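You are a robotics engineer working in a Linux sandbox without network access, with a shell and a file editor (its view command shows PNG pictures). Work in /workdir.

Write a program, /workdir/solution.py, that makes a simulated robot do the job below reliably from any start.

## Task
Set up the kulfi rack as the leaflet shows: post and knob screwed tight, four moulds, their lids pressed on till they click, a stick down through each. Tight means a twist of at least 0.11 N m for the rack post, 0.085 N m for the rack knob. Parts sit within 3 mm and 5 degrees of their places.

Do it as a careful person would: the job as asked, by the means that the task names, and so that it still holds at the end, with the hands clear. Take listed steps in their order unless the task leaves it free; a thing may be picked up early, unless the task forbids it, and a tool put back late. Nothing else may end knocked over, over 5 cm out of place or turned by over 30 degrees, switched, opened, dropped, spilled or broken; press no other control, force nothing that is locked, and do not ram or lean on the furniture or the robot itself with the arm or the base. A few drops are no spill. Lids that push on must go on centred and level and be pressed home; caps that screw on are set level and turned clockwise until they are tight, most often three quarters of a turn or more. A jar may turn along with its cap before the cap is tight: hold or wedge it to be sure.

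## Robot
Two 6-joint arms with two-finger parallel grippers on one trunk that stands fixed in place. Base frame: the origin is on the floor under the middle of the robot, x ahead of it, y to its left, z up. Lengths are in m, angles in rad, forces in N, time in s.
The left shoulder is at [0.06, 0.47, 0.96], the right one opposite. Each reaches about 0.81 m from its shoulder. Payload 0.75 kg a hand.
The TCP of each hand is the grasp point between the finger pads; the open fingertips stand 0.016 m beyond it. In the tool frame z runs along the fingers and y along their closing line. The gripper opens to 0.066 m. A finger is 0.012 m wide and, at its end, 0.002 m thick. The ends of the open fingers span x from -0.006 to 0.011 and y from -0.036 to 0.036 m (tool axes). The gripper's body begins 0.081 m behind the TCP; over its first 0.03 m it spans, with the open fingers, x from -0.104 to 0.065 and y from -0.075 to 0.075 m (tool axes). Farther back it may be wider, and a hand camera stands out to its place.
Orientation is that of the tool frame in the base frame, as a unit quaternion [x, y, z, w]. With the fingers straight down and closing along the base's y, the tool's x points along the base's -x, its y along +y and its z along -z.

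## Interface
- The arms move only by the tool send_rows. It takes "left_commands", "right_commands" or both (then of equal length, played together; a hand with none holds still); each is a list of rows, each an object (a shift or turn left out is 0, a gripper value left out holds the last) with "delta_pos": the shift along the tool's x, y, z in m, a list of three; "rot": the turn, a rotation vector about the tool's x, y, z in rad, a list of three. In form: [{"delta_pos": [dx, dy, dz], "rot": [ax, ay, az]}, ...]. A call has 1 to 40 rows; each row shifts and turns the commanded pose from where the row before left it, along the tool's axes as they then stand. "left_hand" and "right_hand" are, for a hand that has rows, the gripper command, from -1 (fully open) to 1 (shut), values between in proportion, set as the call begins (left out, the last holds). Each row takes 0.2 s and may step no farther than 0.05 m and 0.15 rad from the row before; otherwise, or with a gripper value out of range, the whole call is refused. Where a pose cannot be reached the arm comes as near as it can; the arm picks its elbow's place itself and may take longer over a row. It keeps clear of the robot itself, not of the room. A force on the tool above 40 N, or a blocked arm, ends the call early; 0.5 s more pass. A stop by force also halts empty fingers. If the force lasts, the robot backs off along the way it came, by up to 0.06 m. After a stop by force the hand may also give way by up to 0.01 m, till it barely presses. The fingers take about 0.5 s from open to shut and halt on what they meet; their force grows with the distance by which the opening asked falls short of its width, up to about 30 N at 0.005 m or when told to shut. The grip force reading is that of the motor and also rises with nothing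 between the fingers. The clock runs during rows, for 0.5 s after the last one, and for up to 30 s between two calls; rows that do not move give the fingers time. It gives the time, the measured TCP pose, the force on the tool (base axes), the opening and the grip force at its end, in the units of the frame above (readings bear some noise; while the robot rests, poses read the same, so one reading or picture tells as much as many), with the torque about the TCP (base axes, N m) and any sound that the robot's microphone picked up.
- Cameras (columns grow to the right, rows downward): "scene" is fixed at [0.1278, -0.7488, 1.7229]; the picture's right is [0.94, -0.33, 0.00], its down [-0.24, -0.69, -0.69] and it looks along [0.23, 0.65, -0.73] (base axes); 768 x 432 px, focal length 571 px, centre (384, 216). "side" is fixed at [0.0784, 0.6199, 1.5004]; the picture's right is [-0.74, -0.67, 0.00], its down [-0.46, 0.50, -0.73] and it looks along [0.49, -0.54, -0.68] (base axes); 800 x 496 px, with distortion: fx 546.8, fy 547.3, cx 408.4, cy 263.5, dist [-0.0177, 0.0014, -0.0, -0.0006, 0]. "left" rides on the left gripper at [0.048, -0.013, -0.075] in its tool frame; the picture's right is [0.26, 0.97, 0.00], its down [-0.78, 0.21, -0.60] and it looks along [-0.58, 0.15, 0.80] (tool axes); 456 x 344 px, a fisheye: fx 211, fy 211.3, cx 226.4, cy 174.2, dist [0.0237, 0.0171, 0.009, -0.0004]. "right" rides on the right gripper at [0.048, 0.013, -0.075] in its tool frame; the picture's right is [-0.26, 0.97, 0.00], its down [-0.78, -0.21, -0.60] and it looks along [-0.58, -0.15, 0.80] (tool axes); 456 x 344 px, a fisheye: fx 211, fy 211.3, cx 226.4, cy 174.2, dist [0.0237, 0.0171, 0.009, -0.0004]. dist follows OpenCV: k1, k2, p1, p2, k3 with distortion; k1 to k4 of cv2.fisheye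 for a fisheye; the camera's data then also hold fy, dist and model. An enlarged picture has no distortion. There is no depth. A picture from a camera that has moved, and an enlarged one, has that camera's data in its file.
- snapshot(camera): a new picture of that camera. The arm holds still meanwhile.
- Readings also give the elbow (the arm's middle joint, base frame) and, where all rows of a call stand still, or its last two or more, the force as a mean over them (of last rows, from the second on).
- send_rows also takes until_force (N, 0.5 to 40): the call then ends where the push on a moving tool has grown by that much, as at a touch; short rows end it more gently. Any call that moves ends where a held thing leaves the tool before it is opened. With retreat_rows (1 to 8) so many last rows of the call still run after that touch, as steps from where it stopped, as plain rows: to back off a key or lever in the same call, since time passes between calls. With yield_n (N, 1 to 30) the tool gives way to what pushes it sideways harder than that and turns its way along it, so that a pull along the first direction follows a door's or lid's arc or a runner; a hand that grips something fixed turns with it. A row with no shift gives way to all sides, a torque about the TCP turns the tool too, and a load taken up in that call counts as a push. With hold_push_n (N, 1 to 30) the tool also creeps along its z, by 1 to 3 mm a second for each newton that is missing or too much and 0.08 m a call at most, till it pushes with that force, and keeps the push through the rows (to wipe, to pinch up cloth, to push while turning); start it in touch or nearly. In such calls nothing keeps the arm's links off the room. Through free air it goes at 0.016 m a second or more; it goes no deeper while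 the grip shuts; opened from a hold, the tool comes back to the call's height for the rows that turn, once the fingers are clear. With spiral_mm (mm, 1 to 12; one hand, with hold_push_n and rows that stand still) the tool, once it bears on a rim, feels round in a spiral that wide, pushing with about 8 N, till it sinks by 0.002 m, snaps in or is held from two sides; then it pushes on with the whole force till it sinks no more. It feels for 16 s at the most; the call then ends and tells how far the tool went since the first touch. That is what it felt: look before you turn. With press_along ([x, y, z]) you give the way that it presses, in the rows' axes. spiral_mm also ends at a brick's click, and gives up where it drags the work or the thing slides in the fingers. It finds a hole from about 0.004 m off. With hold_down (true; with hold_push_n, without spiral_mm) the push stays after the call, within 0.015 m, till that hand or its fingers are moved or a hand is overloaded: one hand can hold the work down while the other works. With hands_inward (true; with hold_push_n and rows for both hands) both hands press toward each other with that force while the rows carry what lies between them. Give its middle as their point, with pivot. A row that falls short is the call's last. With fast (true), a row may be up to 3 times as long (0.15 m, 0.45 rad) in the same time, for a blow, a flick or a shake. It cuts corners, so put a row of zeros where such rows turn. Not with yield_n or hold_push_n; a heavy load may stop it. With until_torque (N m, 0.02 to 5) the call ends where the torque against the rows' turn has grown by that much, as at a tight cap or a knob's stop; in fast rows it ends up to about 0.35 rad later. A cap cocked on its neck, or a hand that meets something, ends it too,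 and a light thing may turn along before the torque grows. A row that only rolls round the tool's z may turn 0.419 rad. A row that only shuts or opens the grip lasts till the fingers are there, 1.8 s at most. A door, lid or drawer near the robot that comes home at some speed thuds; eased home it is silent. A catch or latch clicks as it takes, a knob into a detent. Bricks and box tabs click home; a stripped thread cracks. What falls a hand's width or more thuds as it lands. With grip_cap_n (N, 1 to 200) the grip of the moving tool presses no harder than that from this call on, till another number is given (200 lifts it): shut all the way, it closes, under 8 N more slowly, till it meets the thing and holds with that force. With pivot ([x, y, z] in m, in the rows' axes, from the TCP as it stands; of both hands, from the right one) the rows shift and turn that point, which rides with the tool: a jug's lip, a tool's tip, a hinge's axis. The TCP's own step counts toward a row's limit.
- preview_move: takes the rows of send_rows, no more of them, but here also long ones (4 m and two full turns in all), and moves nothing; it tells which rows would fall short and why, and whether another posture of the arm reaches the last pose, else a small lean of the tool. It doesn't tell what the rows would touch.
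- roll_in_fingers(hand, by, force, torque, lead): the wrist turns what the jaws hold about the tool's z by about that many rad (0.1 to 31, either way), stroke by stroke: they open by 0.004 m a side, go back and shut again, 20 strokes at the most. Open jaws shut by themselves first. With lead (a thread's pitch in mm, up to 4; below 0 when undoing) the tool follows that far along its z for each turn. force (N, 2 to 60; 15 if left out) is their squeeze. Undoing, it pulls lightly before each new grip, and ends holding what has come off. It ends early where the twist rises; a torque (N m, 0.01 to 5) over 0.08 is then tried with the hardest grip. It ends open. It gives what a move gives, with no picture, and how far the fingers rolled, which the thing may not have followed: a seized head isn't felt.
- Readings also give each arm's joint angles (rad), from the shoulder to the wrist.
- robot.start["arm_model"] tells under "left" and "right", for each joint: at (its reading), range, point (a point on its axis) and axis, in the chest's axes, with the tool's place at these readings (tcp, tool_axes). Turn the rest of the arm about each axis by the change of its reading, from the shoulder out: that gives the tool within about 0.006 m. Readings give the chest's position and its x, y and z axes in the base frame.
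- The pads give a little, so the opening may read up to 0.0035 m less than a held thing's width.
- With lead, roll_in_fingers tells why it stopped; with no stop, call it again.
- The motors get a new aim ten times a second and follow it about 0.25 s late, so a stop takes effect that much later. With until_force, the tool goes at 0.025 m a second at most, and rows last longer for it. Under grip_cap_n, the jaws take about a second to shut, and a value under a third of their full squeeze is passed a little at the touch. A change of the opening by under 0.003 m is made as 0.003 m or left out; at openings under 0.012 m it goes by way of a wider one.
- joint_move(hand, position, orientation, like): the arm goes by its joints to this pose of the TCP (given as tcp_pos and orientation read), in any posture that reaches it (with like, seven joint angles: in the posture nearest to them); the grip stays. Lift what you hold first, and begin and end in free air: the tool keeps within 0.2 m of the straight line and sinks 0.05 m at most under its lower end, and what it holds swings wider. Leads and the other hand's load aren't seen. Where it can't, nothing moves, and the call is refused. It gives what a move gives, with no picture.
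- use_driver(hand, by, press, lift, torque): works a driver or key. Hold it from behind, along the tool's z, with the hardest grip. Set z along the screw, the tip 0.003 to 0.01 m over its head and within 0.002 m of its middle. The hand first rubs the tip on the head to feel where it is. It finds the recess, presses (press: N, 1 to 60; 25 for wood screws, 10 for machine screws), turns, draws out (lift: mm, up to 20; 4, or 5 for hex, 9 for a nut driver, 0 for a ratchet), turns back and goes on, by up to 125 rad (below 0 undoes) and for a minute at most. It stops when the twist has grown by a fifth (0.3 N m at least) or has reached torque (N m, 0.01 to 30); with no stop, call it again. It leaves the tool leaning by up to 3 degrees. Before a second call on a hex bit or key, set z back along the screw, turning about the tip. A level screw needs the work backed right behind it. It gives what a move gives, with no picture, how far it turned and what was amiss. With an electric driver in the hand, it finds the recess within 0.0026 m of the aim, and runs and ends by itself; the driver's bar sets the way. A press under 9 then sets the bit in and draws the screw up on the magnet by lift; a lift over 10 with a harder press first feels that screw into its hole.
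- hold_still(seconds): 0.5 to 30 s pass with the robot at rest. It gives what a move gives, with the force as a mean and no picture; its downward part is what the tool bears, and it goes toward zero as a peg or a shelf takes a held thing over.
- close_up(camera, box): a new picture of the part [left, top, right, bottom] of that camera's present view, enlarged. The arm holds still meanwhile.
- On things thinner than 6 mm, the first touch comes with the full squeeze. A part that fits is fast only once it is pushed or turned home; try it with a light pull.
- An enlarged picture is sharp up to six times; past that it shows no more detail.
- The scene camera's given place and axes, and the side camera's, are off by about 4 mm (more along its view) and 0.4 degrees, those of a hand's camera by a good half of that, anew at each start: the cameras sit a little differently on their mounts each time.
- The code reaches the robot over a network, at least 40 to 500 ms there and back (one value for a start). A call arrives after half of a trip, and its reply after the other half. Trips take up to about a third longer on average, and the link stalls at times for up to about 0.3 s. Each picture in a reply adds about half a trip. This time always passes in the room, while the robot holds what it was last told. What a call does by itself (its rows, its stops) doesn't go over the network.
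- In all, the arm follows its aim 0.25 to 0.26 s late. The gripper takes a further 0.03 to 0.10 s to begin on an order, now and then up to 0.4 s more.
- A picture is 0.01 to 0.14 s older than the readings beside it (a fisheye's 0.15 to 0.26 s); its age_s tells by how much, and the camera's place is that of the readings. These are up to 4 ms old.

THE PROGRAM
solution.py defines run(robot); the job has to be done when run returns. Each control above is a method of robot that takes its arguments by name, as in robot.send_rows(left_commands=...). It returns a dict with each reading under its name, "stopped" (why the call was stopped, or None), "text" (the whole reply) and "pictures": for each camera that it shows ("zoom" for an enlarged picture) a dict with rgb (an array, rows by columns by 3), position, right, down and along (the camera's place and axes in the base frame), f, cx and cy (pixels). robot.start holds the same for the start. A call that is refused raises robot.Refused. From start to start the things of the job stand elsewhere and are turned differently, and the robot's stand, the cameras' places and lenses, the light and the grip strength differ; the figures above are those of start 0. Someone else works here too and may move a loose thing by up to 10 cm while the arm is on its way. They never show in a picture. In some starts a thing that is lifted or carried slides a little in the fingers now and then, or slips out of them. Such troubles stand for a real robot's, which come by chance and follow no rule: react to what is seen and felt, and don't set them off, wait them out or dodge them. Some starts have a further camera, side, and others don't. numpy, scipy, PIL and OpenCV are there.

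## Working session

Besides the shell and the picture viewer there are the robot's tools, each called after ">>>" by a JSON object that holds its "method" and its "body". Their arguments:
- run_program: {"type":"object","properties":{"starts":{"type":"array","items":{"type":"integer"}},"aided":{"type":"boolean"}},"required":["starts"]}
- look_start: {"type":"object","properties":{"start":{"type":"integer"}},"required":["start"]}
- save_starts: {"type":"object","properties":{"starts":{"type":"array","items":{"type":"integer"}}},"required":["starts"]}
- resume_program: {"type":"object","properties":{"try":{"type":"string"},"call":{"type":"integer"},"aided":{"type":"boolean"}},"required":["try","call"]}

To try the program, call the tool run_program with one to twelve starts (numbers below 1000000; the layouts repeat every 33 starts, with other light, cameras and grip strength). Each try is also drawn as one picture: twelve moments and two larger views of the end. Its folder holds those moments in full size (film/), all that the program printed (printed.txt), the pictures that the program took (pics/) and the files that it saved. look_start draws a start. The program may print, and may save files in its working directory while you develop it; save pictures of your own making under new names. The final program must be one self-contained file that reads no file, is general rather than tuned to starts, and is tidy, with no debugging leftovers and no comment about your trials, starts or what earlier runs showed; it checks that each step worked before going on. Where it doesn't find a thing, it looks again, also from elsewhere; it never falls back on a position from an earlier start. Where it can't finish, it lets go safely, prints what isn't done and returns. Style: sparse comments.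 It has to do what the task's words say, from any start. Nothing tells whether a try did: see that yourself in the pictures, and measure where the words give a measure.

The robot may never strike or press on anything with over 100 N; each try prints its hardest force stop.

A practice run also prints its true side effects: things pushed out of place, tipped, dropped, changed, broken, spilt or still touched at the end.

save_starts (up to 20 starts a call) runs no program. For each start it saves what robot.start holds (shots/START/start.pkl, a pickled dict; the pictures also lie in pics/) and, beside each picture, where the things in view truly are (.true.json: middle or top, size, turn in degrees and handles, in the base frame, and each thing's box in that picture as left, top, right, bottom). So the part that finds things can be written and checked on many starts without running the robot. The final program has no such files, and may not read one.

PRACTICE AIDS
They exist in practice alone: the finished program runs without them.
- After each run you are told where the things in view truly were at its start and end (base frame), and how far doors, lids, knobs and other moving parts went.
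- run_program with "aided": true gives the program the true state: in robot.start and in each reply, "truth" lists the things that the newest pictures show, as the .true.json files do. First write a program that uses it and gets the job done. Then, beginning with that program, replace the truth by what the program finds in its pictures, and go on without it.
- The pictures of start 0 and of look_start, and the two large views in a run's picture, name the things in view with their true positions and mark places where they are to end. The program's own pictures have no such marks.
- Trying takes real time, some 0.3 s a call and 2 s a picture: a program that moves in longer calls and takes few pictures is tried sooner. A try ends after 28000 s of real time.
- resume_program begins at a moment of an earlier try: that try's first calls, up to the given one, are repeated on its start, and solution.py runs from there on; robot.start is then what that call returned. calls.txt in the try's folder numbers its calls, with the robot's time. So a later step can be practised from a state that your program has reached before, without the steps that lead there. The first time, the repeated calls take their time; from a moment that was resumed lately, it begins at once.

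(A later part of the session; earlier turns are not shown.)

>>> {"method": "run_program", "body": {"starts": [1157,1162,1163,1164,1168,1175,1178,1180,1181,1183,1185,1186]}}

```text
start 1157: the program ran to its end; ended at 1322 s after 684 calls; force stops 0; side effects: none; picture: runs/037_start1157/film.png
truly, at the start (base frame, m): kulfi mould middle [0.486, 0.13, 0.775], turned -90.0 degrees; bamboo stick middle [0.579, -0.2, 0.809], turned -90.0 degrees; kulfi mould middle [0.486, 0.205, 0.775], turned -90.0 degrees; bamboo stick middle [0.579, -0.235, 0.809], turned -90.0 degrees; kulfi mould middle [0.486, 0.28, 0.775], turned -90.0 degrees; bamboo stick middle [0.579, -0.27, 0.809], turned -90.0 degrees; kulfi mould middle [0.486, 0.355, 0.775], turned -90.0 degrees; bamboo stick middle [0.579, -0.305, 0.809], turned -90.0 degrees; rack post middle [0.354, 0.18, 0.796], turned -90.0 degrees; rack knob middle [0.314, 0.331, 0.757], turned 60.0 degrees; mould lid middle [0.395, -0.002, 0.753], turned -40.0 degrees; mould lid middle [0.637, -0.25, 0.753], turned 41.0 degrees; mould lid middle [0.513, -0.354, 0.753], turned -77.0 degrees; mould lid middle [0.339, -0.299, 0.753], turned 59.0 degrees; kulfi rack middle [0.519, -0.02, 0.794], turned -90.0 degrees; green parts board middle [0.469, -0.02, 0.756], turned -90.0 degrees
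truly, at the end (base frame, m): kulfi mould middle [0.347, -0.068, 0.804], turned -166.0 degrees; bamboo stick middle [0.347, -0.068, 0.828], turned -97.0 degrees; kulfi mould middle [0.405, -0.158, 0.804], turned 34.0 degrees; bamboo stick middle [0.33, -0.142, 0.827], turned -72.0 degrees; kulfi mould middle [0.42, -0.085, 0.804], turned 123.0 degrees; bamboo stick middle [0.404, -0.158, 0.827], turned -38.0 degrees; kulfi mould middle [0.331, -0.142, 0.804], turned 34.0 degrees; bamboo stick middle [0.42, -0.084, 0.828], turned -54.0 degrees; rack post middle [0.376, -0.113, 0.893], turned 18.0 degrees; rack knob middle [0.376, -0.113, 0.953], turned 110.0 degrees; mould lid middle [0.42, -0.085, 0.853], turned 71.0 degrees; mould lid middle [0.331, -0.142, 0.853], turned 75.0 degrees; mould lid middle [0.347, -0.068, 0.853], turned -45.0 degrees; mould lid middle [0.405, -0.158, 0.853], turned 62.0 degrees; kulfi rack middle [0.376, -0.113, 0.794], turned 78.0 degrees
post: tight at 0.34 N m
knob: tight at 0.61 N m
lid 1: the lid is not where it was
stick 3: the stick did not go in
The kulfi rack is set up.

start 1162: the program ran to its end; ended at 1309 s after 855 calls; force stops 0; side effects: none; picture: runs/037_start1162/film.png
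truly, at the start (base frame, m): kulfi mould middle [0.486, 0.03, 0.775], turned -90.0 degrees; bamboo stick middle [0.579, -0.3, 0.809], turned -90.0 degrees; kulfi mould middle [0.486, 0.105, 0.775], turned -90.0 degrees; bamboo stick middle [0.579, -0.335, 0.809], turned -90.0 degrees; kulfi mould middle [0.486, 0.18, 0.775], turned -90.0 degrees; bamboo stick middle [0.579, -0.37, 0.809], turned -90.0 degrees; kulfi mould middle [0.486, 0.255, 0.775], turned -90.0 degrees; bamboo stick middle [0.579, -0.405, 0.809], turned -90.0 degrees; rack post middle [0.354, 0.08, 0.796], turned -90.0 degrees; rack knob middle [0.364, 0.243, 0.757], turned 70.0 degrees; mould lid middle [0.364, -0.181, 0.753], turned -26.0 degrees; mould lid middle [0.385, -0.056, 0.753], turned 132.0 degrees; mould lid middle [0.644, -0.343, 0.753], turned 88.0 degrees; mould lid middle [0.668, -0.219, 0.748], turned -1.0 degrees; kulfi rack middle [0.519, -0.12, 0.794], turned -90.0 degrees; green parts board middle [0.469, -0.12, 0.756], turned -90.0 degrees
truly, at the end (base frame, m): kulfi mould middle [0.337, -0.046, 0.804], turned 179.0 degrees; bamboo stick middle [0.316, -0.117, 0.827], turned -56.0 degrees; kulfi mould middle [0.409, -0.068, 0.804], turned 147.0 degrees; bamboo stick middle [0.409, -0.069, 0.827], turned 99.0 degrees; kulfi mould middle [0.315, -0.118, 0.804], turned -36.0 degrees; bamboo stick middle [0.387, -0.142, 0.827], turned 30.0 degrees; kulfi mould middle [0.387, -0.141, 0.804], turned 38.0 degrees; bamboo stick middle [0.336, -0.045, 0.828], turned -143.0 degrees; rack post middle [0.362, -0.094, 0.893], turned -48.0 degrees; rack knob middle [0.362, -0.094, 0.953], turned 127.0 degrees; mould lid middle [0.409, -0.068, 0.853], turned 20.0 degrees;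 mould lid middle [0.337, -0.046, 0.853], turned 49.0 degrees; mould lid middle [0.315, -0.118, 0.853], turned 112.0 degrees; mould lid middle [0.387, -0.141, 0.853], turned 154.0 degrees; kulfi rack middle [0.362, -0.094, 0.794], turned -18.0 degrees
post: tight at 0.45 N m
knob: tight at 0.51 N m
stick 1: the stick did not go in
stick 1: the stick did not go in
stick 1: the stick did not go in
stick 1: the stick did not go in
stick 1: the stick did not go in
stick 1: the stick did not go in
stick 1: the stick did not go in
The kulfi rack is set up.

start 1163: the program ran to its end; ended at 1232 s after 678 calls; force stops 1, the hardest at 40 N; side effects: none; picture: runs/037_start1163/film.png
truly, at the start (base frame, m): kulfi mould middle [0.436, 0.13, 0.775], turned -90.0 degrees; bamboo stick middle [0.529, -0.2, 0.809], turned -90.0 degrees; kulfi mould middle [0.436, 0.205, 0.775], turned -90.0 degrees; bamboo stick middle [0.529, -0.235, 0.809], turned -90.0 degrees; kulfi mould middle [0.436, 0.28, 0.775], turned -90.0 degrees; bamboo stick middle [0.529, -0.27, 0.809], turned -90.0 degrees; kulfi mould middle [0.436, 0.355, 0.775], turned -90.0 degrees; bamboo stick middle [0.529, -0.305, 0.809], turned -90.0 degrees; rack post middle [0.304, 0.18, 0.796], turned -90.0 degrees; rack knob middle [0.259, 0.117, 0.757], turned 135.0 degrees; mould lid middle [0.266, -0.284, 0.753], turned -179.0 degrees; mould lid middle [0.622, -0.161, 0.747], turned 121.0 degrees; mould lid middle [0.342, -0.332, 0.753], turned -99.0 degrees; mould lid middle [0.352, -0.092, 0.753], turned -8.0 degrees; kulfi rack middle [0.469, -0.02, 0.794], turned -90.0 degrees; green parts board middle [0.419, -0.02, 0.756], turned -90.0 degrees
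truly, at the end (base frame, m): kulfi mould middle [0.334, -0.05, 0.804], turned -78.0 degrees; bamboo stick middle [0.311, -0.122, 0.828], turned -76.0 degrees; kulfi mould middle [0.384, -0.143, 0.804], turned 28.0 degrees; bamboo stick middle [0.408, -0.073, 0.828], turned -60.0 degrees; kulfi mould middle [0.408, -0.072, 0.804], turned 107.0 degrees; bamboo stick middle [0.334, -0.05, 0.827], turned 160.0 degrees; kulfi mould middle [0.312, -0.122, 0.804], turned 55.0 degrees; bamboo stick middle [0.385, -0.144, 0.827], turned 26.0 degrees; rack post middle [0.36, -0.098, 0.893], turned 73.0 degrees; rack knob middle [0.36, -0.098, 0.953], turned -136.0 degrees; mould lid middle [0.384, -0.143, 0.853], turned 170.0 degrees; mould lid middle [0.312, -0.122, 0.853], turned 89.0 degrees; mould lid middle [0.408, -0.072, 0.853], turned 95.0 degrees; mould lid middle [0.334, -0.05, 0.853], turned -84.0 degrees; kulfi rack middle [0.36, -0.098, 0.794], turned 73.0 degrees
post: tight at 0.30 N m
knob: the knob did not go in
knob: tight at 0.52 N m
lid 3: the right arm was stopped
lid 3: the lid has left the fingers
The kulfi rack is set up.

start 1164: the program ran to its end; ended at 1198 s after 668 calls; force stops 0; side effects: none; picture: runs/037_start1164/film.png
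truly, at the start (base frame, m): kulfi mould middle [0.536, -0.02, 0.775], turned -90.0 degrees; bamboo stick middle [0.629, -0.35, 0.809], turned -90.0 degrees; kulfi mould middle [0.536, 0.055, 0.775], turned -90.0 degrees; bamboo stick middle [0.629, -0.385, 0.809], turned -90.0 degrees; kulfi mould middle [0.536, 0.13, 0.775], turned -90.0 degrees; bamboo stick middle [0.629, -0.42, 0.809], turned -90.0 degrees; kulfi mould middle [0.536, 0.205, 0.775], turned -90.0 degrees; bamboo stick middle [0.629, -0.455, 0.809], turned -90.0 degrees; rack post middle [0.404, 0.03, 0.796], turned -90.0 degrees; rack knob middle [0.373, 0.112, 0.757], turned 137.0 degrees; mould lid middle [0.598, -0.552, 0.753], turned -33.0 degrees; mould lid middle [0.397, -0.229, 0.753], turned -131.0 degrees; mould lid middle [0.393, -0.04, 0.753], turned 140.0 degrees; mould lid middle [0.71, -0.453, 0.749], turned 80.0 degrees; kulfi rack middle [0.569, -0.17, 0.794], turned -90.0 degrees; green parts board middle [0.519, -0.17, 0.756], turned -90.0 degrees
truly, at the end (base frame, m): kulfi mould middle [0.404, -0.205, 0.804], turned -39.0 degrees; bamboo stick middle [0.404, -0.206, 0.828], turned -38.0 degrees; kulfi mould middle [0.361, -0.143, 0.804], turned -38.0 degrees; bamboo stick middle [0.421, -0.099, 0.827], turned -173.0 degrees; kulfi mould middle [0.466, -0.16, 0.804], turned 112.0 degrees; bamboo stick middle [0.466, -0.16, 0.828], turned -69.0 degrees; kulfi mould middle [0.42, -0.098, 0.804], turned -164.0 degrees; bamboo stick middle [0.361, -0.144, 0.827], turned -3.0 degrees; rack post middle [0.413, -0.152, 0.893], turned 156.0 degrees; rack knob middle [0.413, -0.152, 0.953], turned 9.0 degrees; mould lid middle [0.466, -0.16, 0.853], turned 79.0 degrees;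 mould lid middle [0.361, -0.143, 0.853], turned 141.0 degrees; mould lid middle [0.42, -0.098, 0.853], turned -43.0 degrees; mould lid middle [0.404, -0.205, 0.853], turned 177.0 degrees; kulfi rack middle [0.413, -0.152, 0.794], turned 127.0 degrees; green parts board middle [0.519, -0.17, 0.756], turned -90.0 degrees
post: tight at 0.29 N m
knob: tight at 0.57 N m
stick 1: the stick is not where it was
The kulfi rack is set up.

start 1168: the program ran to its end; ended at 1201 s after 625 calls; force stops 0; side effects: none; picture: runs/037_start1168/film.png
truly, at the start (base frame, m): kulfi mould middle [0.486, 0.03, 0.775], turned -90.0 degrees; bamboo stick middle [0.579, -0.3, 0.809], turned -90.0 degrees; kulfi mould middle [0.486, 0.105, 0.775], turned -90.0 degrees; bamboo stick middle [0.579, -0.335, 0.809], turned -90.0 degrees; kulfi mould middle [0.486, 0.18, 0.775], turned -90.0 degrees; bamboo stick middle [0.579, -0.37, 0.809], turned -90.0 degrees; kulfi mould middle [0.486, 0.255, 0.775], turned -90.0 degrees; bamboo stick middle [0.579, -0.405, 0.809], turned -90.0 degrees; rack post middle [0.354, 0.08, 0.796], turned -90.0 degrees; rack knob middle [0.328, 0.216, 0.757], turned 125.0 degrees; mould lid middle [0.37, -0.176, 0.753], turned -117.0 degrees; mould lid middle [0.488, -0.266, 0.753], turned 118.0 degrees; mould lid middle [0.665, -0.205, 0.748], turned 110.0 degrees; mould lid middle [0.402, -0.413, 0.753], turned -81.0 degrees; kulfi rack middle [0.519, -0.12, 0.794], turned -90.0 degrees; green parts board middle [0.469, -0.12, 0.756], turned -90.0 degrees
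truly, at the end (base frame, m): kulfi mould middle [0.346, -0.048, 0.804], turned -160.0 degrees; bamboo stick middle [0.419, -0.071, 0.828], turned 89.0 degrees; kulfi mould middle [0.396, -0.142, 0.804], turned 33.0 degrees; bamboo stick middle [0.346, -0.048, 0.828], turned -57.0 degrees; kulfi mould middle [0.419, -0.07, 0.804], turned 134.0 degrees; bamboo stick middle [0.396, -0.142, 0.828], turned -10.0 degrees; kulfi mould middle [0.324, -0.122, 0.804], turned -32.0 degrees; bamboo stick middle [0.324, -0.123, 0.827], turned -110.0 degrees; rack post middle [0.371, -0.096, 0.893], turned 88.0 degrees; rack knob middle [0.371, -0.096, 0.953], turned -176.0 degrees; mould lid middle [0.396, -0.142, 0.853], turned -80.0 degrees; mould lid middle [0.419, -0.07, 0.853], turned 173.0 degrees; mould lid middle [0.324, -0.122, 0.853], turned 128.0 degrees; mould lid middle [0.346, -0.048, 0.853], turned 177.0 degrees; kulfi rack middle [0.371, -0.096, 0.794], turned 73.0 degrees; green parts board middle [0.469, -0.12, 0.756], turned -90.0 degrees
post: tight at 0.44 N m
knob: tight at 0.57 N m
stick 4: the stick does not sit right
The kulfi rack is set up.

start 1175: the program ran to its end; ended at 1201 s after 574 calls; force stops 0; side effects: none; picture: runs/037_start1175/film.png
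truly, at the start (base frame, m): kulfi mould middle [0.386, 0.13, 0.775], turned -90.0 degrees; bamboo stick middle [0.479, -0.2, 0.809], turned -90.0 degrees; kulfi mould middle [0.386, 0.205, 0.775], turned -90.0 degrees; bamboo stick middle [0.479, -0.235, 0.809], turned -90.0 degrees; kulfi mould middle [0.386, 0.28, 0.775], turned -90.0 degrees; bamboo stick middle [0.479, -0.27, 0.809], turned -90.0 degrees; kulfi mould middle [0.386, 0.355, 0.775], turned -90.0 degrees; bamboo stick middle [0.479, -0.305, 0.809], turned -90.0 degrees; rack post middle [0.254, 0.18, 0.796], turned -90.0 degrees; rack knob middle [0.481, 0.329, 0.757], turned 51.0 degrees; mould lid middle [0.408, -0.388, 0.753], turned 42.0 degrees; mould lid middle [0.555, -0.277, 0.751], turned 92.0 degrees; mould lid middle [0.337, -0.229, 0.753], turned 78.0 degrees; mould lid middle [0.244, -0.019, 0.753], turned 109.0 degrees; kulfi rack middle [0.419, -0.02, 0.794], turned -90.0 degrees; green parts board middle [0.369, -0.02, 0.756], turned -90.0 degrees
truly, at the end (base frame, m): kulfi mould middle [0.337, -0.041, 0.804], turned -87.0 degrees; bamboo stick middle [0.337, -0.042, 0.827], turned 159.0 degrees; kulfi mould middle [0.396, -0.132, 0.804], turned 15.0 degrees; bamboo stick middle [0.322, -0.117, 0.827], turned -53.0 degrees; kulfi mould middle [0.413, -0.06, 0.804], turned 128.0 degrees; bamboo stick middle [0.396, -0.132, 0.827], turned -28.0 degrees; kulfi mould middle [0.322, -0.117, 0.804], turned 48.0 degrees; bamboo stick middle [0.413, -0.06, 0.827], turned -55.0 degrees; rack post middle [0.367, -0.088, 0.893], turned 123.0 degrees; rack knob middle [0.367, -0.088, 0.953], turned -65.0 degrees; mould lid middle [0.337, -0.041, 0.853], turned -58.0 degrees; mould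 lid middle [0.396, -0.132, 0.853], turned 165.0 degrees; mould lid middle [0.413, -0.06, 0.853], turned 98.0 degrees; mould lid middle [0.322, -0.117, 0.853], turned -154.0 degrees; kulfi rack middle [0.367, -0.088, 0.794], turned 78.0 degrees; stock pot lid middle [0.704, -0.55, 0.944], turned -78.0 degrees
post: tight at 0.33 N m
knob: tight at 0.56 N m
The kulfi rack is set up.

start 1178: the program ran to its end; ended at 1074 s after 638 calls; force stops 0; side effects: none; picture: runs/037_start1178/film.png
truly, at the start (base frame, m): kulfi mould middle [0.486, 0.03, 0.775], turned -90.0 degrees; bamboo stick middle [0.579, -0.3, 0.809], turned -90.0 degrees; kulfi mould middle [0.486, 0.105, 0.775], turned -90.0 degrees; bamboo stick middle [0.579, -0.335, 0.809], turned -90.0 degrees; kulfi mould middle [0.486, 0.18, 0.775], turned -90.0 degrees; bamboo stick middle [0.579, -0.37, 0.809], turned -90.0 degrees; kulfi mould middle [0.486, 0.255, 0.775], turned -90.0 degrees; bamboo stick middle [0.579, -0.405, 0.809], turned -90.0 degrees; rack post middle [0.354, 0.08, 0.796], turned -90.0 degrees; rack knob middle [0.602, 0.156, 0.757], turned -165.0 degrees; mould lid middle [0.57, -0.479, 0.753], turned 162.0 degrees; mould lid middle [0.656, -0.353, 0.751], turned -129.0 degrees; mould lid middle [0.359, -0.038, 0.753], turned 95.0 degrees; mould lid middle [0.659, -0.139, 0.75], turned 113.0 degrees
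truly, at the end (base frame, m): kulfi mould middle [0.387, -0.152, 0.804], turned 3.0 degrees; bamboo stick middle [0.349, -0.051, 0.827], turned -81.0 degrees; kulfi mould middle [0.349, -0.05, 0.804], turned 170.0 degrees; bamboo stick middle [0.42, -0.082, 0.827], turned -76.0 degrees; kulfi mould middle [0.319, -0.119, 0.804], turned -100.0 degrees; bamboo stick middle [0.387, -0.152, 0.828], turned -55.0 degrees; kulfi mould middle [0.42, -0.082, 0.804], turned -161.0 degrees; bamboo stick middle [0.32, -0.118, 0.827], turned -92.0 degrees; rack post middle [0.369, -0.101, 0.893], turned 155.0 degrees; rack knob middle [0.368, -0.101, 0.953], turned 125.0 degrees; mould lid middle [0.42, -0.082, 0.853], turned -109.0 degrees; mould lid middle [0.319, -0.119, 0.853], turned -118.0 degrees; mould lid middle [0.349, -0.05, 0.853], turned -2.0 degrees; mould lid middle [0.387, -0.152, 0.853], turned -153.0 degrees; kulfi rack middle [0.369, -0.101, 0.794], turned 155.0 degrees
post: tight at 0.53 N m
knob: tight at 0.56 N m
lid 3: the lid did not go in
The kulfi rack is set up.

start 1180: the program ran to its end; ended at 1360 s after 648 calls; force stops 0; side effects: none; picture: runs/037_start1180/film.png
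truly, at the start (base frame, m): kulfi mould middle [0.486, 0.13, 0.775], turned -90.0 degrees; bamboo stick middle [0.579, -0.2, 0.809], turned -90.0 degrees; kulfi mould middle [0.486, 0.205, 0.775], turned -90.0 degrees; bamboo stick middle [0.579, -0.235, 0.809], turned -90.0 degrees; kulfi mould middle [0.486, 0.28, 0.775], turned -90.0 degrees; bamboo stick middle [0.579, -0.27, 0.809], turned -90.0 degrees; kulfi mould middle [0.486, 0.355, 0.775], turned -90.0 degrees; bamboo stick middle [0.579, -0.305, 0.809], turned -90.0 degrees; rack post middle [0.354, 0.18, 0.796], turned -90.0 degrees; rack knob middle [0.396, 0.034, 0.757], turned -6.0 degrees; mould lid middle [0.329, -0.021, 0.753], turned 175.0 degrees; mould lid middle [0.418, -0.174, 0.753], turned 8.0 degrees; mould lid middle [0.372, -0.387, 0.753], turned -114.0 degrees; mould lid middle [0.318, -0.236, 0.753], turned 0.0 degrees; kulfi rack middle [0.519, -0.02, 0.794], turned -90.0 degrees; green parts board middle [0.469, -0.02, 0.756], turned -90.0 degrees
truly, at the end (base frame, m): kulfi mould middle [0.35, -0.06, 0.804], turned -171.0 degrees; bamboo stick middle [0.328, -0.132, 0.827], turned -56.0 degrees; kulfi mould middle [0.401, -0.153, 0.804], turned 104.0 degrees; bamboo stick middle [0.401, -0.154, 0.827], turned -35.0 degrees; kulfi mould middle [0.422, -0.082, 0.804], turned 89.0 degrees; bamboo stick middle [0.422, -0.083, 0.827], turned -70.0 degrees; kulfi mould middle [0.328, -0.132, 0.804], turned -1.0 degrees; bamboo stick middle [0.349, -0.059, 0.827], turned 174.0 degrees; rack post middle [0.375, -0.107, 0.893], turned 14.0 degrees; rack knob middle [0.375, -0.107, 0.953], turned 101.0 degrees; mould lid middle [0.422, -0.082, 0.853], turned -81.0 degrees; mould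 lid middle [0.401, -0.153, 0.853], turned 66.0 degrees; mould lid middle [0.35, -0.06, 0.853], turned -90.0 degrees; mould lid middle [0.328, -0.132, 0.853], turned -93.0 degrees; kulfi rack middle [0.375, -0.107, 0.794], turned -16.0 degrees
post: tight at 0.34 N m
knob: tight at 0.69 N m
lid 2: a lid has moved
The kulfi rack is set up.

start 1181: the program ran to its end; ended at 1194 s after 710 calls; force stops 0; side effects: none; picture: runs/037_start1181/film.png
truly, at the start (base frame, m): kulfi mould middle [0.486, 0.13, 0.775], turned -90.0 degrees; bamboo stick middle [0.579, -0.2, 0.809], turned -90.0 degrees; kulfi mould middle [0.486, 0.205, 0.775], turned -90.0 degrees; bamboo stick middle [0.579, -0.235, 0.809], turned -90.0 degrees; kulfi mould middle [0.486, 0.28, 0.775], turned -90.0 degrees; bamboo stick middle [0.579, -0.27, 0.809], turned -90.0 degrees; kulfi mould middle [0.486, 0.355, 0.775], turned -90.0 degrees; bamboo stick middle [0.579, -0.305, 0.809], turned -90.0 degrees; rack post middle [0.354, 0.18, 0.796], turned -90.0 degrees; rack knob middle [0.575, 0.111, 0.757], turned -93.0 degrees; mould lid middle [0.575, -0.402, 0.753], turned -85.0 degrees; mould lid middle [0.361, -0.076, 0.753], turned 177.0 degrees; mould lid middle [0.354, -0.339, 0.753], turned 15.0 degrees; mould lid middle [0.377, -0.248, 0.753], turned -20.0 degrees; kulfi rack middle [0.519, -0.02, 0.794], turned -90.0 degrees; green parts board middle [0.469, -0.02, 0.756], turned -90.0 degrees
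truly, at the end (base frame, m): kulfi mould middle [0.351, -0.053, 0.804], turned -178.0 degrees; bamboo stick middle [0.336, -0.126, 0.828], turned -101.0 degrees; kulfi mould middle [0.409, -0.144, 0.804], turned 32.0 degrees; bamboo stick middle [0.409, -0.144, 0.828], turned -81.0 degrees; kulfi mould middle [0.425, -0.07, 0.804], turned 124.0 degrees; bamboo stick middle [0.351, -0.052, 0.827], turned 167.0 degrees; kulfi mould middle [0.337, -0.126, 0.804], turned 57.0 degrees; bamboo stick middle [0.424, -0.07, 0.827], turned -42.0 degrees; rack post middle [0.381, -0.098, 0.893], turned 17.0 degrees; rack knob middle [0.381, -0.098, 0.953], turned 27.0 degrees; mould lid middle [0.425, -0.07, 0.853], turned -19.0 degrees; mould lid middle [0.351, -0.053, 0.853], turned 113.0 degrees; mould lid middle [0.337, -0.126, 0.853], turned 55.0 degrees; mould lid middle [0.409, -0.144, 0.853], turned 11.0 degrees; kulfi rack middle [0.381, -0.098, 0.794], turned 77.0 degrees
post: tight at 0.36 N m
knob: no room for the hand with the knob
knob: tight at 0.61 N m
lid 3: the lid did not go in
stick 1: the stick did not go in
stick 1: the stick did not go in
The kulfi rack is set up.

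start 1183: the program ran to its end; ended at 1151 s after 681 calls; force stops 0; side effects: none; picture: runs/037_start1183/film.png
truly, at the start (base frame, m): kulfi mould middle [0.386, 0.13, 0.775], turned -90.0 degrees; bamboo stick middle [0.479, -0.2, 0.809], turned -90.0 degrees; kulfi mould middle [0.386, 0.205, 0.775], turned -90.0 degrees; bamboo stick middle [0.479, -0.235, 0.809], turned -90.0 degrees; kulfi mould middle [0.386, 0.28, 0.775], turned -90.0 degrees; bamboo stick middle [0.479, -0.27, 0.809], turned -90.0 degrees; kulfi mould middle [0.386, 0.355, 0.775], turned -90.0 degrees; bamboo stick middle [0.479, -0.305, 0.809], turned -90.0 degrees; rack post middle [0.254, 0.18, 0.796], turned -90.0 degrees; rack knob middle [0.293, 0.112, 0.757], turned -105.0 degrees; mould lid middle [0.273, -0.056, 0.753], turned -164.0 degrees; mould lid middle [0.207, -0.358, 0.753], turned 158.0 degrees; mould lid middle [0.393, -0.361, 0.753], turned -81.0 degrees; mould lid middle [0.444, -0.148, 0.753], turned 119.0 degrees; kulfi rack middle [0.419, -0.02, 0.794], turned -90.0 degrees; green parts board middle [0.369, -0.02, 0.756], turned -90.0 degrees
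truly, at the end (base frame, m): kulfi mould middle [0.349, -0.126, 0.804], turned -37.0 degrees; bamboo stick middle [0.338, -0.05, 0.827], turned 138.0 degrees; kulfi mould middle [0.424, -0.116, 0.804], turned 70.0 degrees; bamboo stick middle [0.349, -0.126, 0.827], turned -36.0 degrees; kulfi mould middle [0.414, -0.042, 0.804], turned 167.0 degrees; bamboo stick middle [0.413, -0.042, 0.827], turned 98.0 degrees; kulfi mould middle [0.338, -0.051, 0.804], turned -96.0 degrees; bamboo stick middle [0.424, -0.115, 0.827], turned 6.0 degrees; rack post middle [0.381, -0.084, 0.893], turned -171.0 degrees; rack knob middle [0.381, -0.084, 0.953], turned -172.0 degrees; mould lid middle [0.414, -0.042, 0.853], turned -61.0 degrees; mould lid middle [0.424, -0.116, 0.853], turned 167.0 degrees; mould lid middle [0.338, -0.051, 0.853], turned 145.0 degrees; mould lid middle [0.349, -0.126, 0.853], turned 163.0 degrees; kulfi rack middle [0.381, -0.084, 0.794], turned -172.0 degrees; stock pot lid middle [0.704, -0.55, 0.944], turned -78.0 degrees
bringing the rack within reach: a lid has moved
bringing the rack within reach: the lid is not where it was
post: tight at 0.40 N m
knob: tight at 0.47 N m
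stick 1: the stick does not sit right
stick 1: the stick has left the fingers
The kulfi rack is set up.

start 1185: the program ran to its end; ended at 1094 s after 611 calls; force stops 0; side effects: none; picture: runs/037_start1185/film.png
truly, at the start (base frame, m): kulfi mould middle [0.386, 0.13, 0.775], turned -90.0 degrees; bamboo stick middle [0.479, -0.2, 0.809], turned -90.0 degrees; kulfi mould middle [0.386, 0.205, 0.775], turned -90.0 degrees; bamboo stick middle [0.479, -0.235, 0.809], turned -90.0 degrees; kulfi mould middle [0.386, 0.28, 0.775], turned -90.0 degrees; bamboo stick middle [0.479, -0.27, 0.809], turned -90.0 degrees; kulfi mould middle [0.386, 0.355, 0.775], turned -90.0 degrees; bamboo stick middle [0.479, -0.305, 0.809], turned -90.0 degrees; rack post middle [0.254, 0.18, 0.796], turned -90.0 degrees; rack knob middle [0.488, 0.375, 0.757], turned 109.0 degrees; mould lid middle [0.307, -0.166, 0.753], turned 21.0 degrees; mould lid middle [0.365, -0.277, 0.753], turned 175.0 degrees; mould lid middle [0.406, -0.374, 0.753], turned 127.0 degrees; mould lid middle [0.565, -0.142, 0.748], turned 177.0 degrees; kulfi rack middle [0.419, -0.02, 0.794], turned -90.0 degrees; green parts board middle [0.369, -0.02, 0.756], turned -90.0 degrees
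truly, at the end (base frame, m): kulfi mould middle [0.33, -0.058, 0.804], turned -78.0 degrees; bamboo stick middle [0.381, -0.153, 0.827], turned 33.0 degrees; kulfi mould middle [0.403, -0.08, 0.804], turned 121.0 degrees; bamboo stick middle [0.402, -0.079, 0.828], turned -33.0 degrees; kulfi mould middle [0.382, -0.153, 0.804], turned 43.0 degrees; bamboo stick middle [0.309, -0.131, 0.827], turned -75.0 degrees; kulfi mould middle [0.31, -0.131, 0.804], turned 29.0 degrees; bamboo stick middle [0.331, -0.058, 0.827], turned 164.0 degrees; rack post middle [0.355, -0.106, 0.893], turned 73.0 degrees; rack knob middle [0.355, -0.106, 0.953], turned -42.0 degrees; mould lid middle [0.31, -0.131, 0.853], turned -84.0 degrees; mould lid middle [0.33, -0.058, 0.853], turned 35.0 degrees; mould lid middle [0.403, -0.08, 0.853], turned -28.0 degrees; mould lid middle [0.382, -0.153, 0.853], turned -113.0 degrees; kulfi rack middle [0.355, -0.106, 0.794], turned 74.0 degrees; stock pot lid middle [0.704, -0.55, 0.944], turned -78.0 degrees
post: tight at 0.29 N m
knob: tight at 0.39 N m
lid 3: a lid has moved
The kulfi rack is set up.

start 1186: the program ran to its end; ended at 1054 s after 611 calls; force stops 0; side effects: none; picture: runs/037_start1186/film.png
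truly, at the start (base frame, m): kulfi mould middle [0.436, 0.03, 0.775], turned -90.0 degrees; bamboo stick middle [0.529, -0.3, 0.809], turned -90.0 degrees; kulfi mould middle [0.436, 0.105, 0.775], turned -90.0 degrees; bamboo stick middle [0.529, -0.335, 0.809], turned -90.0 degrees; kulfi mould middle [0.436, 0.18, 0.775], turned -90.0 degrees; bamboo stick middle [0.529, -0.37, 0.809], turned -90.0 degrees; kulfi mould middle [0.436, 0.255, 0.775], turned -90.0 degrees; bamboo stick middle [0.529, -0.405, 0.809], turned -90.0 degrees; rack post middle [0.304, 0.08, 0.796], turned -90.0 degrees; rack knob middle [0.269, -0.015, 0.757], turned 68.0 degrees; mould lid middle [0.392, -0.5, 0.753], turned -38.0 degrees; mould lid middle [0.363, -0.372, 0.753], turned 178.0 degrees; mould lid middle [0.325, -0.105, 0.753], turned 84.0 degrees; mould lid middle [0.341, -0.256, 0.753], turned 34.0 degrees; kulfi rack middle [0.469, -0.12, 0.794], turned -90.0 degrees; green parts board middle [0.419, -0.12, 0.756], turned -90.0 degrees
truly, at the end (base frame, m): kulfi mould middle [0.322, -0.06, 0.804], turned -165.0 degrees; bamboo stick middle [0.321, -0.059, 0.827], turned -69.0 degrees; kulfi mould middle [0.395, -0.082, 0.804], turned 118.0 degrees; bamboo stick middle [0.301, -0.133, 0.827], turned -108.0 degrees; kulfi mould middle [0.372, -0.155, 0.804], turned -7.0 degrees; bamboo stick middle [0.372, -0.156, 0.828], turned -69.0 degrees; kulfi mould middle [0.3, -0.133, 0.804], turned 23.0 degrees; bamboo stick middle [0.395, -0.082, 0.828], turned -17.0 degrees; rack post middle [0.346, -0.108, 0.893], turned 118.0 degrees; rack knob middle [0.346, -0.108, 0.953], turned -47.0 degrees; mould lid middle [0.395, -0.082, 0.853], turned 65.0 degrees; mould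 lid middle [0.372, -0.155, 0.853], turned -171.0 degrees; mould lid middle [0.322, -0.06, 0.853], turned 82.0 degrees; mould lid middle [0.3, -0.133, 0.853], turned -33.0 degrees; kulfi rack middle [0.346, -0.108, 0.794], turned 73.0 degrees; green parts board middle [0.419, -0.12, 0.756], turned -90.0 degrees
post: tight at 0.36 N m
knob: tight at 0.49 N m
The kulfi rack is set up.
```

```bash
cd /workdir; grep -c "heard: pop" runs/037_*/log.txt | grep -v ":0"; sed -n '/## stick 1/,/## stick 2/p' runs/037_start1162/log.txt | grep -E "^(plan|watch|over|enter|TROUBLE|  dip|  go miss|  refine)" | cut -c1-100 | awk '/^over/{o=$0;next} o{print o; o=""} {print}' | head -120
```

```text
plan Stick right 0.0228 ((1.2 l) (1.8 l) (1.8 l) (1.2 r) (1 r) (2 r) (1 r))
  go miss [-1 -1 -2 7 1 -5] q [-1.06 0.53 1.54 0.69 0.93 -1.85]
  go miss [5 -1 5 -6 13 -4] q [0.21 -0.3 1.92 -0.01 1.34 0.04]
  go miss [0 2 -3 7 7 4] q [-0.85 0.74 0.92 -0.58 0.77 0.79]
watch right True False
  go miss [-1 1 2 -6 15 -2] q [0.45 0.28 1.88 1.14 0.73 -1.73]
over [-0.86 -1 3.38] [0.008 -0.013 1]
  dip 1.62 [-1.4 0.24 -2.88]
  dip 6.88 [-0.91 -1.72 -3.83]
  dip 14 [0.73 -4.34 -4.04]
  dip 14 [0.04 -3.62 -3.86]
enter [-2.61 1.66 -3.78] [0.012 -0.02 1]
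  dip 14 [-0.63 -1.35 -3.82]
  dip 14 [-0.05 -2.28 -3.9]
  dip 14 [-0.32 -2.9 -3.84]
  dip 14 [-0.98 -2.35 -3.95]
enter [-2.3 1.52 -4.11] [-0.001 -0.007 1]
TROUBLE the stick did not go in
plan Stick left 0 ((1 l) (1 l) (1 l))
  go miss [2 -1 2 -9 2 -5] q [-0.75 0.82 0.83 -0.9 0.98 1.24]
watch right True True
over [1.8 -0.2 8.3] [-0.022 -0.001 1]
  dip -3.3 [-1.41 -0.08 2.35]
  dip 1.65 [0.109 -0.662 -0.945]
  dip 5.95 [0.86 -1.76 -2.58]
  dip 9.58 [1.07 -2.62 -2.6]
enter [-0.01 2.23 -1.73] [-0.01 -0.012 1]
  dip 6.73 [0.6 -1.85 -1.78]
  dip 5.78 [-0.08 -2.04 -1.78]
  dip 6.78 [0.27 -2.67 -1.82]
  dip 8.82 [0.2 -3.02 -1.77]
enter [-0.33 -0.02 -2.18] [-0.013 -0.022 1]
TROUBLE the stick did not go in
plan Stick left 0 ((1 l) (1 l) (1 l))
  go miss [2 0 1 0 0 1] q [-0.74 0.81 0.87 -0.96 0.96 1.3]
watch right True False
  go miss [0 3 4 -6 12 17] q [1.33 0.46 1.63 -1.02 1.03 1.82]
over [0.15 0.07 3.53] [-0.009 0.015 1]
  dip 1.47 [0.931 -0.491 0.371]
  dip 3.63 [1.32 -1.65 0.4]
  dip 4.6 [1.39 -2.62 0.25]
  dip 6.75 [1.66 -3.76 0.07]
enter [-0.24 5.06 1.62] [-0.001 0.011 1]
TROUBLE the stick did not go in
plan Stick left 0 ((1 l) (1 l) (1 l))
  go miss [0 1 2 2 0 3] q [-0.75 0.84 0.84 -0.96 0.97 1.3]
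watch right True False
  go miss [3 3 4 3 17 3] q [0.24 0.57 1.75 1.35 1.15 -2.24]
  refine 1 stick <[414.6 -67.9 874.7] z[0.011 0.0 1.0]> (0.65)
over [-0.3 -3.9 16.3] [-0.003 0.018 1]
  refine 1 stick <[412.7 -70.1 877.5] z[-0.001 0.033 0.999]> (0.68)
over [1.28 0.3 5.37] [-0.004 0.006 1]
  dip -0.371 [1.95 0.15 2.29]
  dip 1.71 [1.81 -0.03 0.94]
  dip 4.06 [1.56 -0.23 -0.48]
  dip 7.48 [0.34 -1.25 -3.89]
enter [-0.8 8.3 -2.7] [-0.002 -0.028 1]
TROUBLE the stick did not go in
plan Stick left 0 ((1 l) (1 l) (1 l))
  go miss [0 -1 -2 -1 -3 5] q [-0.75 0.83 0.84 -0.92 0.99 1.27]
watch right True True
over [-0.4 -2.6 12.4] [-0.006 0.056 0.998]
  refine 1 stick <[412.1 -59.3 874.6] z[0.002 -0.041 0.999]> (0.65)
over [-0.46 -1.03 4.41] [-0.003 -0.002 1]
  dip 0.585 [0.379 -0.651 0.835]
  dip 3.17 [0.66 -1.64 0.78]
  dip 4.22 [0.7 -2.57 0.77]
  dip 6.23 [1.38 -3.72 0.62]
enter [-0.71 -4.25 1.73] [0.007 0.025 1]
TROUBLE the stick did not go in
plan Stick left 0 ((1 l) (1 l) (1.1 l))
  go miss [1 0 2 3 0 -3] q [-0.76 0.84 0.81 -0.88 0.99 1.23]
watch right True False
  go miss [2 1 5 1 9 0] q [0.33 0.14 1.91 1.03 0.88 -1.65]
over [-0.81 0.26 5.1] [-0.004 -0.014 1]
  dip -0.0995 [-0.73 -0.02 3.25]
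  dip 0.755 [0.11 -0.28 3.18]
  dip 1.82 [0.39 -0.67 3.2]
  dip 3.8 [-0.02 -2.86 3.01]
enter [-1.29 1.06 2.93] [-0.001 -0.015 1]
  dip 2.07 [0.15 -1.95 3.2]
  dip 0.797 [-0.11 -2.97 3.23]
  dip 1.77 [-1.05 -2.43 3.3]
  dip 3.7 [-0.18 -3.23 3.14]
enter [-0.28 2.11 2.4] [-0.007 -0.01 1]
TROUBLE the stick did not go in
plan Stick left 0 ((1.1 l) (1 l) (1 l))
  go miss [1 -1 1 -2 0 -2] q [-0.73 0.82 0.92 -1.1 0.95 1.44]
watch right True True
over [1.02 -0.76 4.66] [-0.009 -0.011 1]
  dip 0.341 [-0.75 -2.03 2.84]
  dip 1.16 [-0.69 -2.13 2.85]
  dip 2.15 [-0.5 -2.34 2.89]
  dip 4.11 [-0.81 -3.42 2.83]
enter [-1.48 -0.04 3.04] [0.005 0.002 1]
  dip 1.96 [-1.35 -0.22 3.28]
  dip 0.721 [-1.32 -0.23 3.14]
  dip 1.86 [-1.07 -0.67 3.17]
  dip 3.83 [-0.97 -1.48 3.14]
enter [-1.74 -0.4 3.25] [-0.005 -0.005 1]
TROUBLE the stick did not go in
plan Stick left 0 ((1.1 l) (1 l) (1 l))
  go miss [2 -1 5 -10 -9 0] q [-0.72 0.81 0.94 -1.12 0.95 1.47]
watch right True False
  go miss [3 3 4 -6 6 17] q [1.45 0.37 1.62 -0.96 1.17 1.79]
over [0.74 -0.02 3.2] [-0.011 0.008 1]
  dip 1.8 [-1.26 -0.96 -2.57]
  dip 6.57 [-2 0.1 -8.4]
  dip 14 [-1.7 0 -16.2]
enter [-2.3 0.4 -16.7] [-0.006 0.018 1]
  refine 1 stick <[413.7 -72.5 761.3] z[0.0 0.035 0.999]> (0.7 0.49 0.49)
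```

```bash
cd /workdir; sed -n '/## stick 1/,/## stick 2/p' runs/037_start1162/log.txt | grep -E -B2 "^enter" | grep "^pic" | cut -c1-150
```

```text
pic 197 l  [0 0 0] [0 0 0] 94 0.79 (stick <[411.9 -71.2 862.4] z[0.003 0.004 1.0]> 94 0.75)
pic 198 r zoom [-0.1 -0.1 -0.1] [0 0 0] 270 0.64 (stick <[410.8 -68.0 862.8] z[0.012 -0.02 1.0]> 82 0.56)
pic 199 l  [0 0 0] [0 0 0] 97 0.79 (stick <[411.6 -69.8 862.5] z[-0.007 0.008 1.0]> 97 0.76)
pic 200 r zoom [-0.1 0 -0.1] [0 0 0] 269 0.65 (stick <[411.2 -68.1 862.5] z[-0.001 -0.007 1.0]> 81 0.59)
pic 210 l  [0 0 0] [0 0 0] 95 0.78 (stick <[413.2 -69.6 864.4] z[-0.011 0.004 1.0]> 95 0.75)
pic 211 r zoom [0 0.3 0.2] [0 0 0] 270 0.65 (stick <[413.4 -67.4 864.8] z[-0.01 -0.012 1.0]> 79 0.65)
pic 212 l  [0 0 0] [0 0 0] 96 0.78 (stick <[412.7 -70.1 864.6] z[-0.013 -0.016 1.0]> 96 0.75)
pic 213 r zoom [0 -0.2 0] [0 0 0] 270 0.65 (stick <[413.1 -69.7 864.4] z[-0.013 -0.022 1.0]> 81 0.64)
pic 223 l  [0 0 0] [0 0 0] 93 0.82 (stick <[413.5 -70.9 866.5] z[-0.002 0.027 1.0]> 93 0.78)
pic 224 r zoom [0 -0.1 -0.1] [0 0 0] 247 0.63 (stick <[413.2 -64.6 868.2] z[-0.001 0.011 1.0]> 92 0.7)
pic 236 l  [0.5 0.6 -0.1] [0 0 0] 101 0.76 (stick <[411.5 -67.0 862.6] z[-0.003 -0.004 1.0]> 94 0.73)
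pic 237 r zoom [0.2 -0.4 -0.1] [0 0 0] 216 0.56 (stick <[412.6 -61.4 863.8] z[-0.002 -0.028 1.0]> 77 0.67)
pic 250 l  [0 0 0] [0 0 0] 95 0.77 (stick <[411.6 -72.2 867.2] z[0.005 0.014 1.0]> 95 0.74)
pic 251 r zoom [0.1 0.3 0.1] [0 0 0] 222 0.54 (stick <[412.7 -73.9 868.3] z[0.007 0.025 1.0]> 83 0.6)
pic 263 l  [0 0 0] [0 0 0] 97 0.78 (stick <[412.1 -70.0 869.4] z[-0.002 -0.003 1.0]> 97 0.75)
pic 264 r zoom [0 0.1 -0.1] [0 0 0] 292 0.71 (stick <[412.2 -68.6 869.5] z[-0.001 -0.015 1.0]> 109 0.74)
pic 265 l  [0 0 0] [0 0 0] 96 0.78 (stick <[413.2 -69.9 869.3] z[-0.008 0.009 1.0]> 96 0.75)
pic 266 r zoom [-0.2 0 0] [0 0 0] 295 0.7 (stick <[413.2 -67.6 869.0] z[-0.007 -0.01 1.0]> 110 0.73)
pic 278 l  [0 0 0] [0 0 0] 94 0.78 (stick <[411.8 -70.2 869.2] z[0.006 0.002 1.0]> 94 0.75)
pic 279 r zoom [-0.2 0.3 -0.1] [0 0 0] 292 0.7 (stick <[412.0 -69.7 869.6] z[0.005 0.002 1.0]> 109 0.74)
pic 280 l  [0 0 0] [0 0 0] 96 0.79 (stick <[411.3 -69.2 869.6] z[-0.005 -0.007 1.0]> 96 0.76)
pic 281 r zoom [0.2 -0.2 -0.1] [0 0 0] 291 0.7 (stick <[411.7 -70.1 869.8] z[-0.005 -0.005 1.0]> 107 0.74)
pic 293 l  [0 0 0] [0 0 0] 93 0.79 (stick <[411.0 -67.9 850.3] z[-0.006 0.01 1.0]> 93 0.76)
pic 294 r zoom [0.2 -0.6 0.1] [0 0 0] 253 0.62 (stick <[411.1 -69.3 849.9] z[-0.006 0.018 1.0]> 108 0.72)
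```

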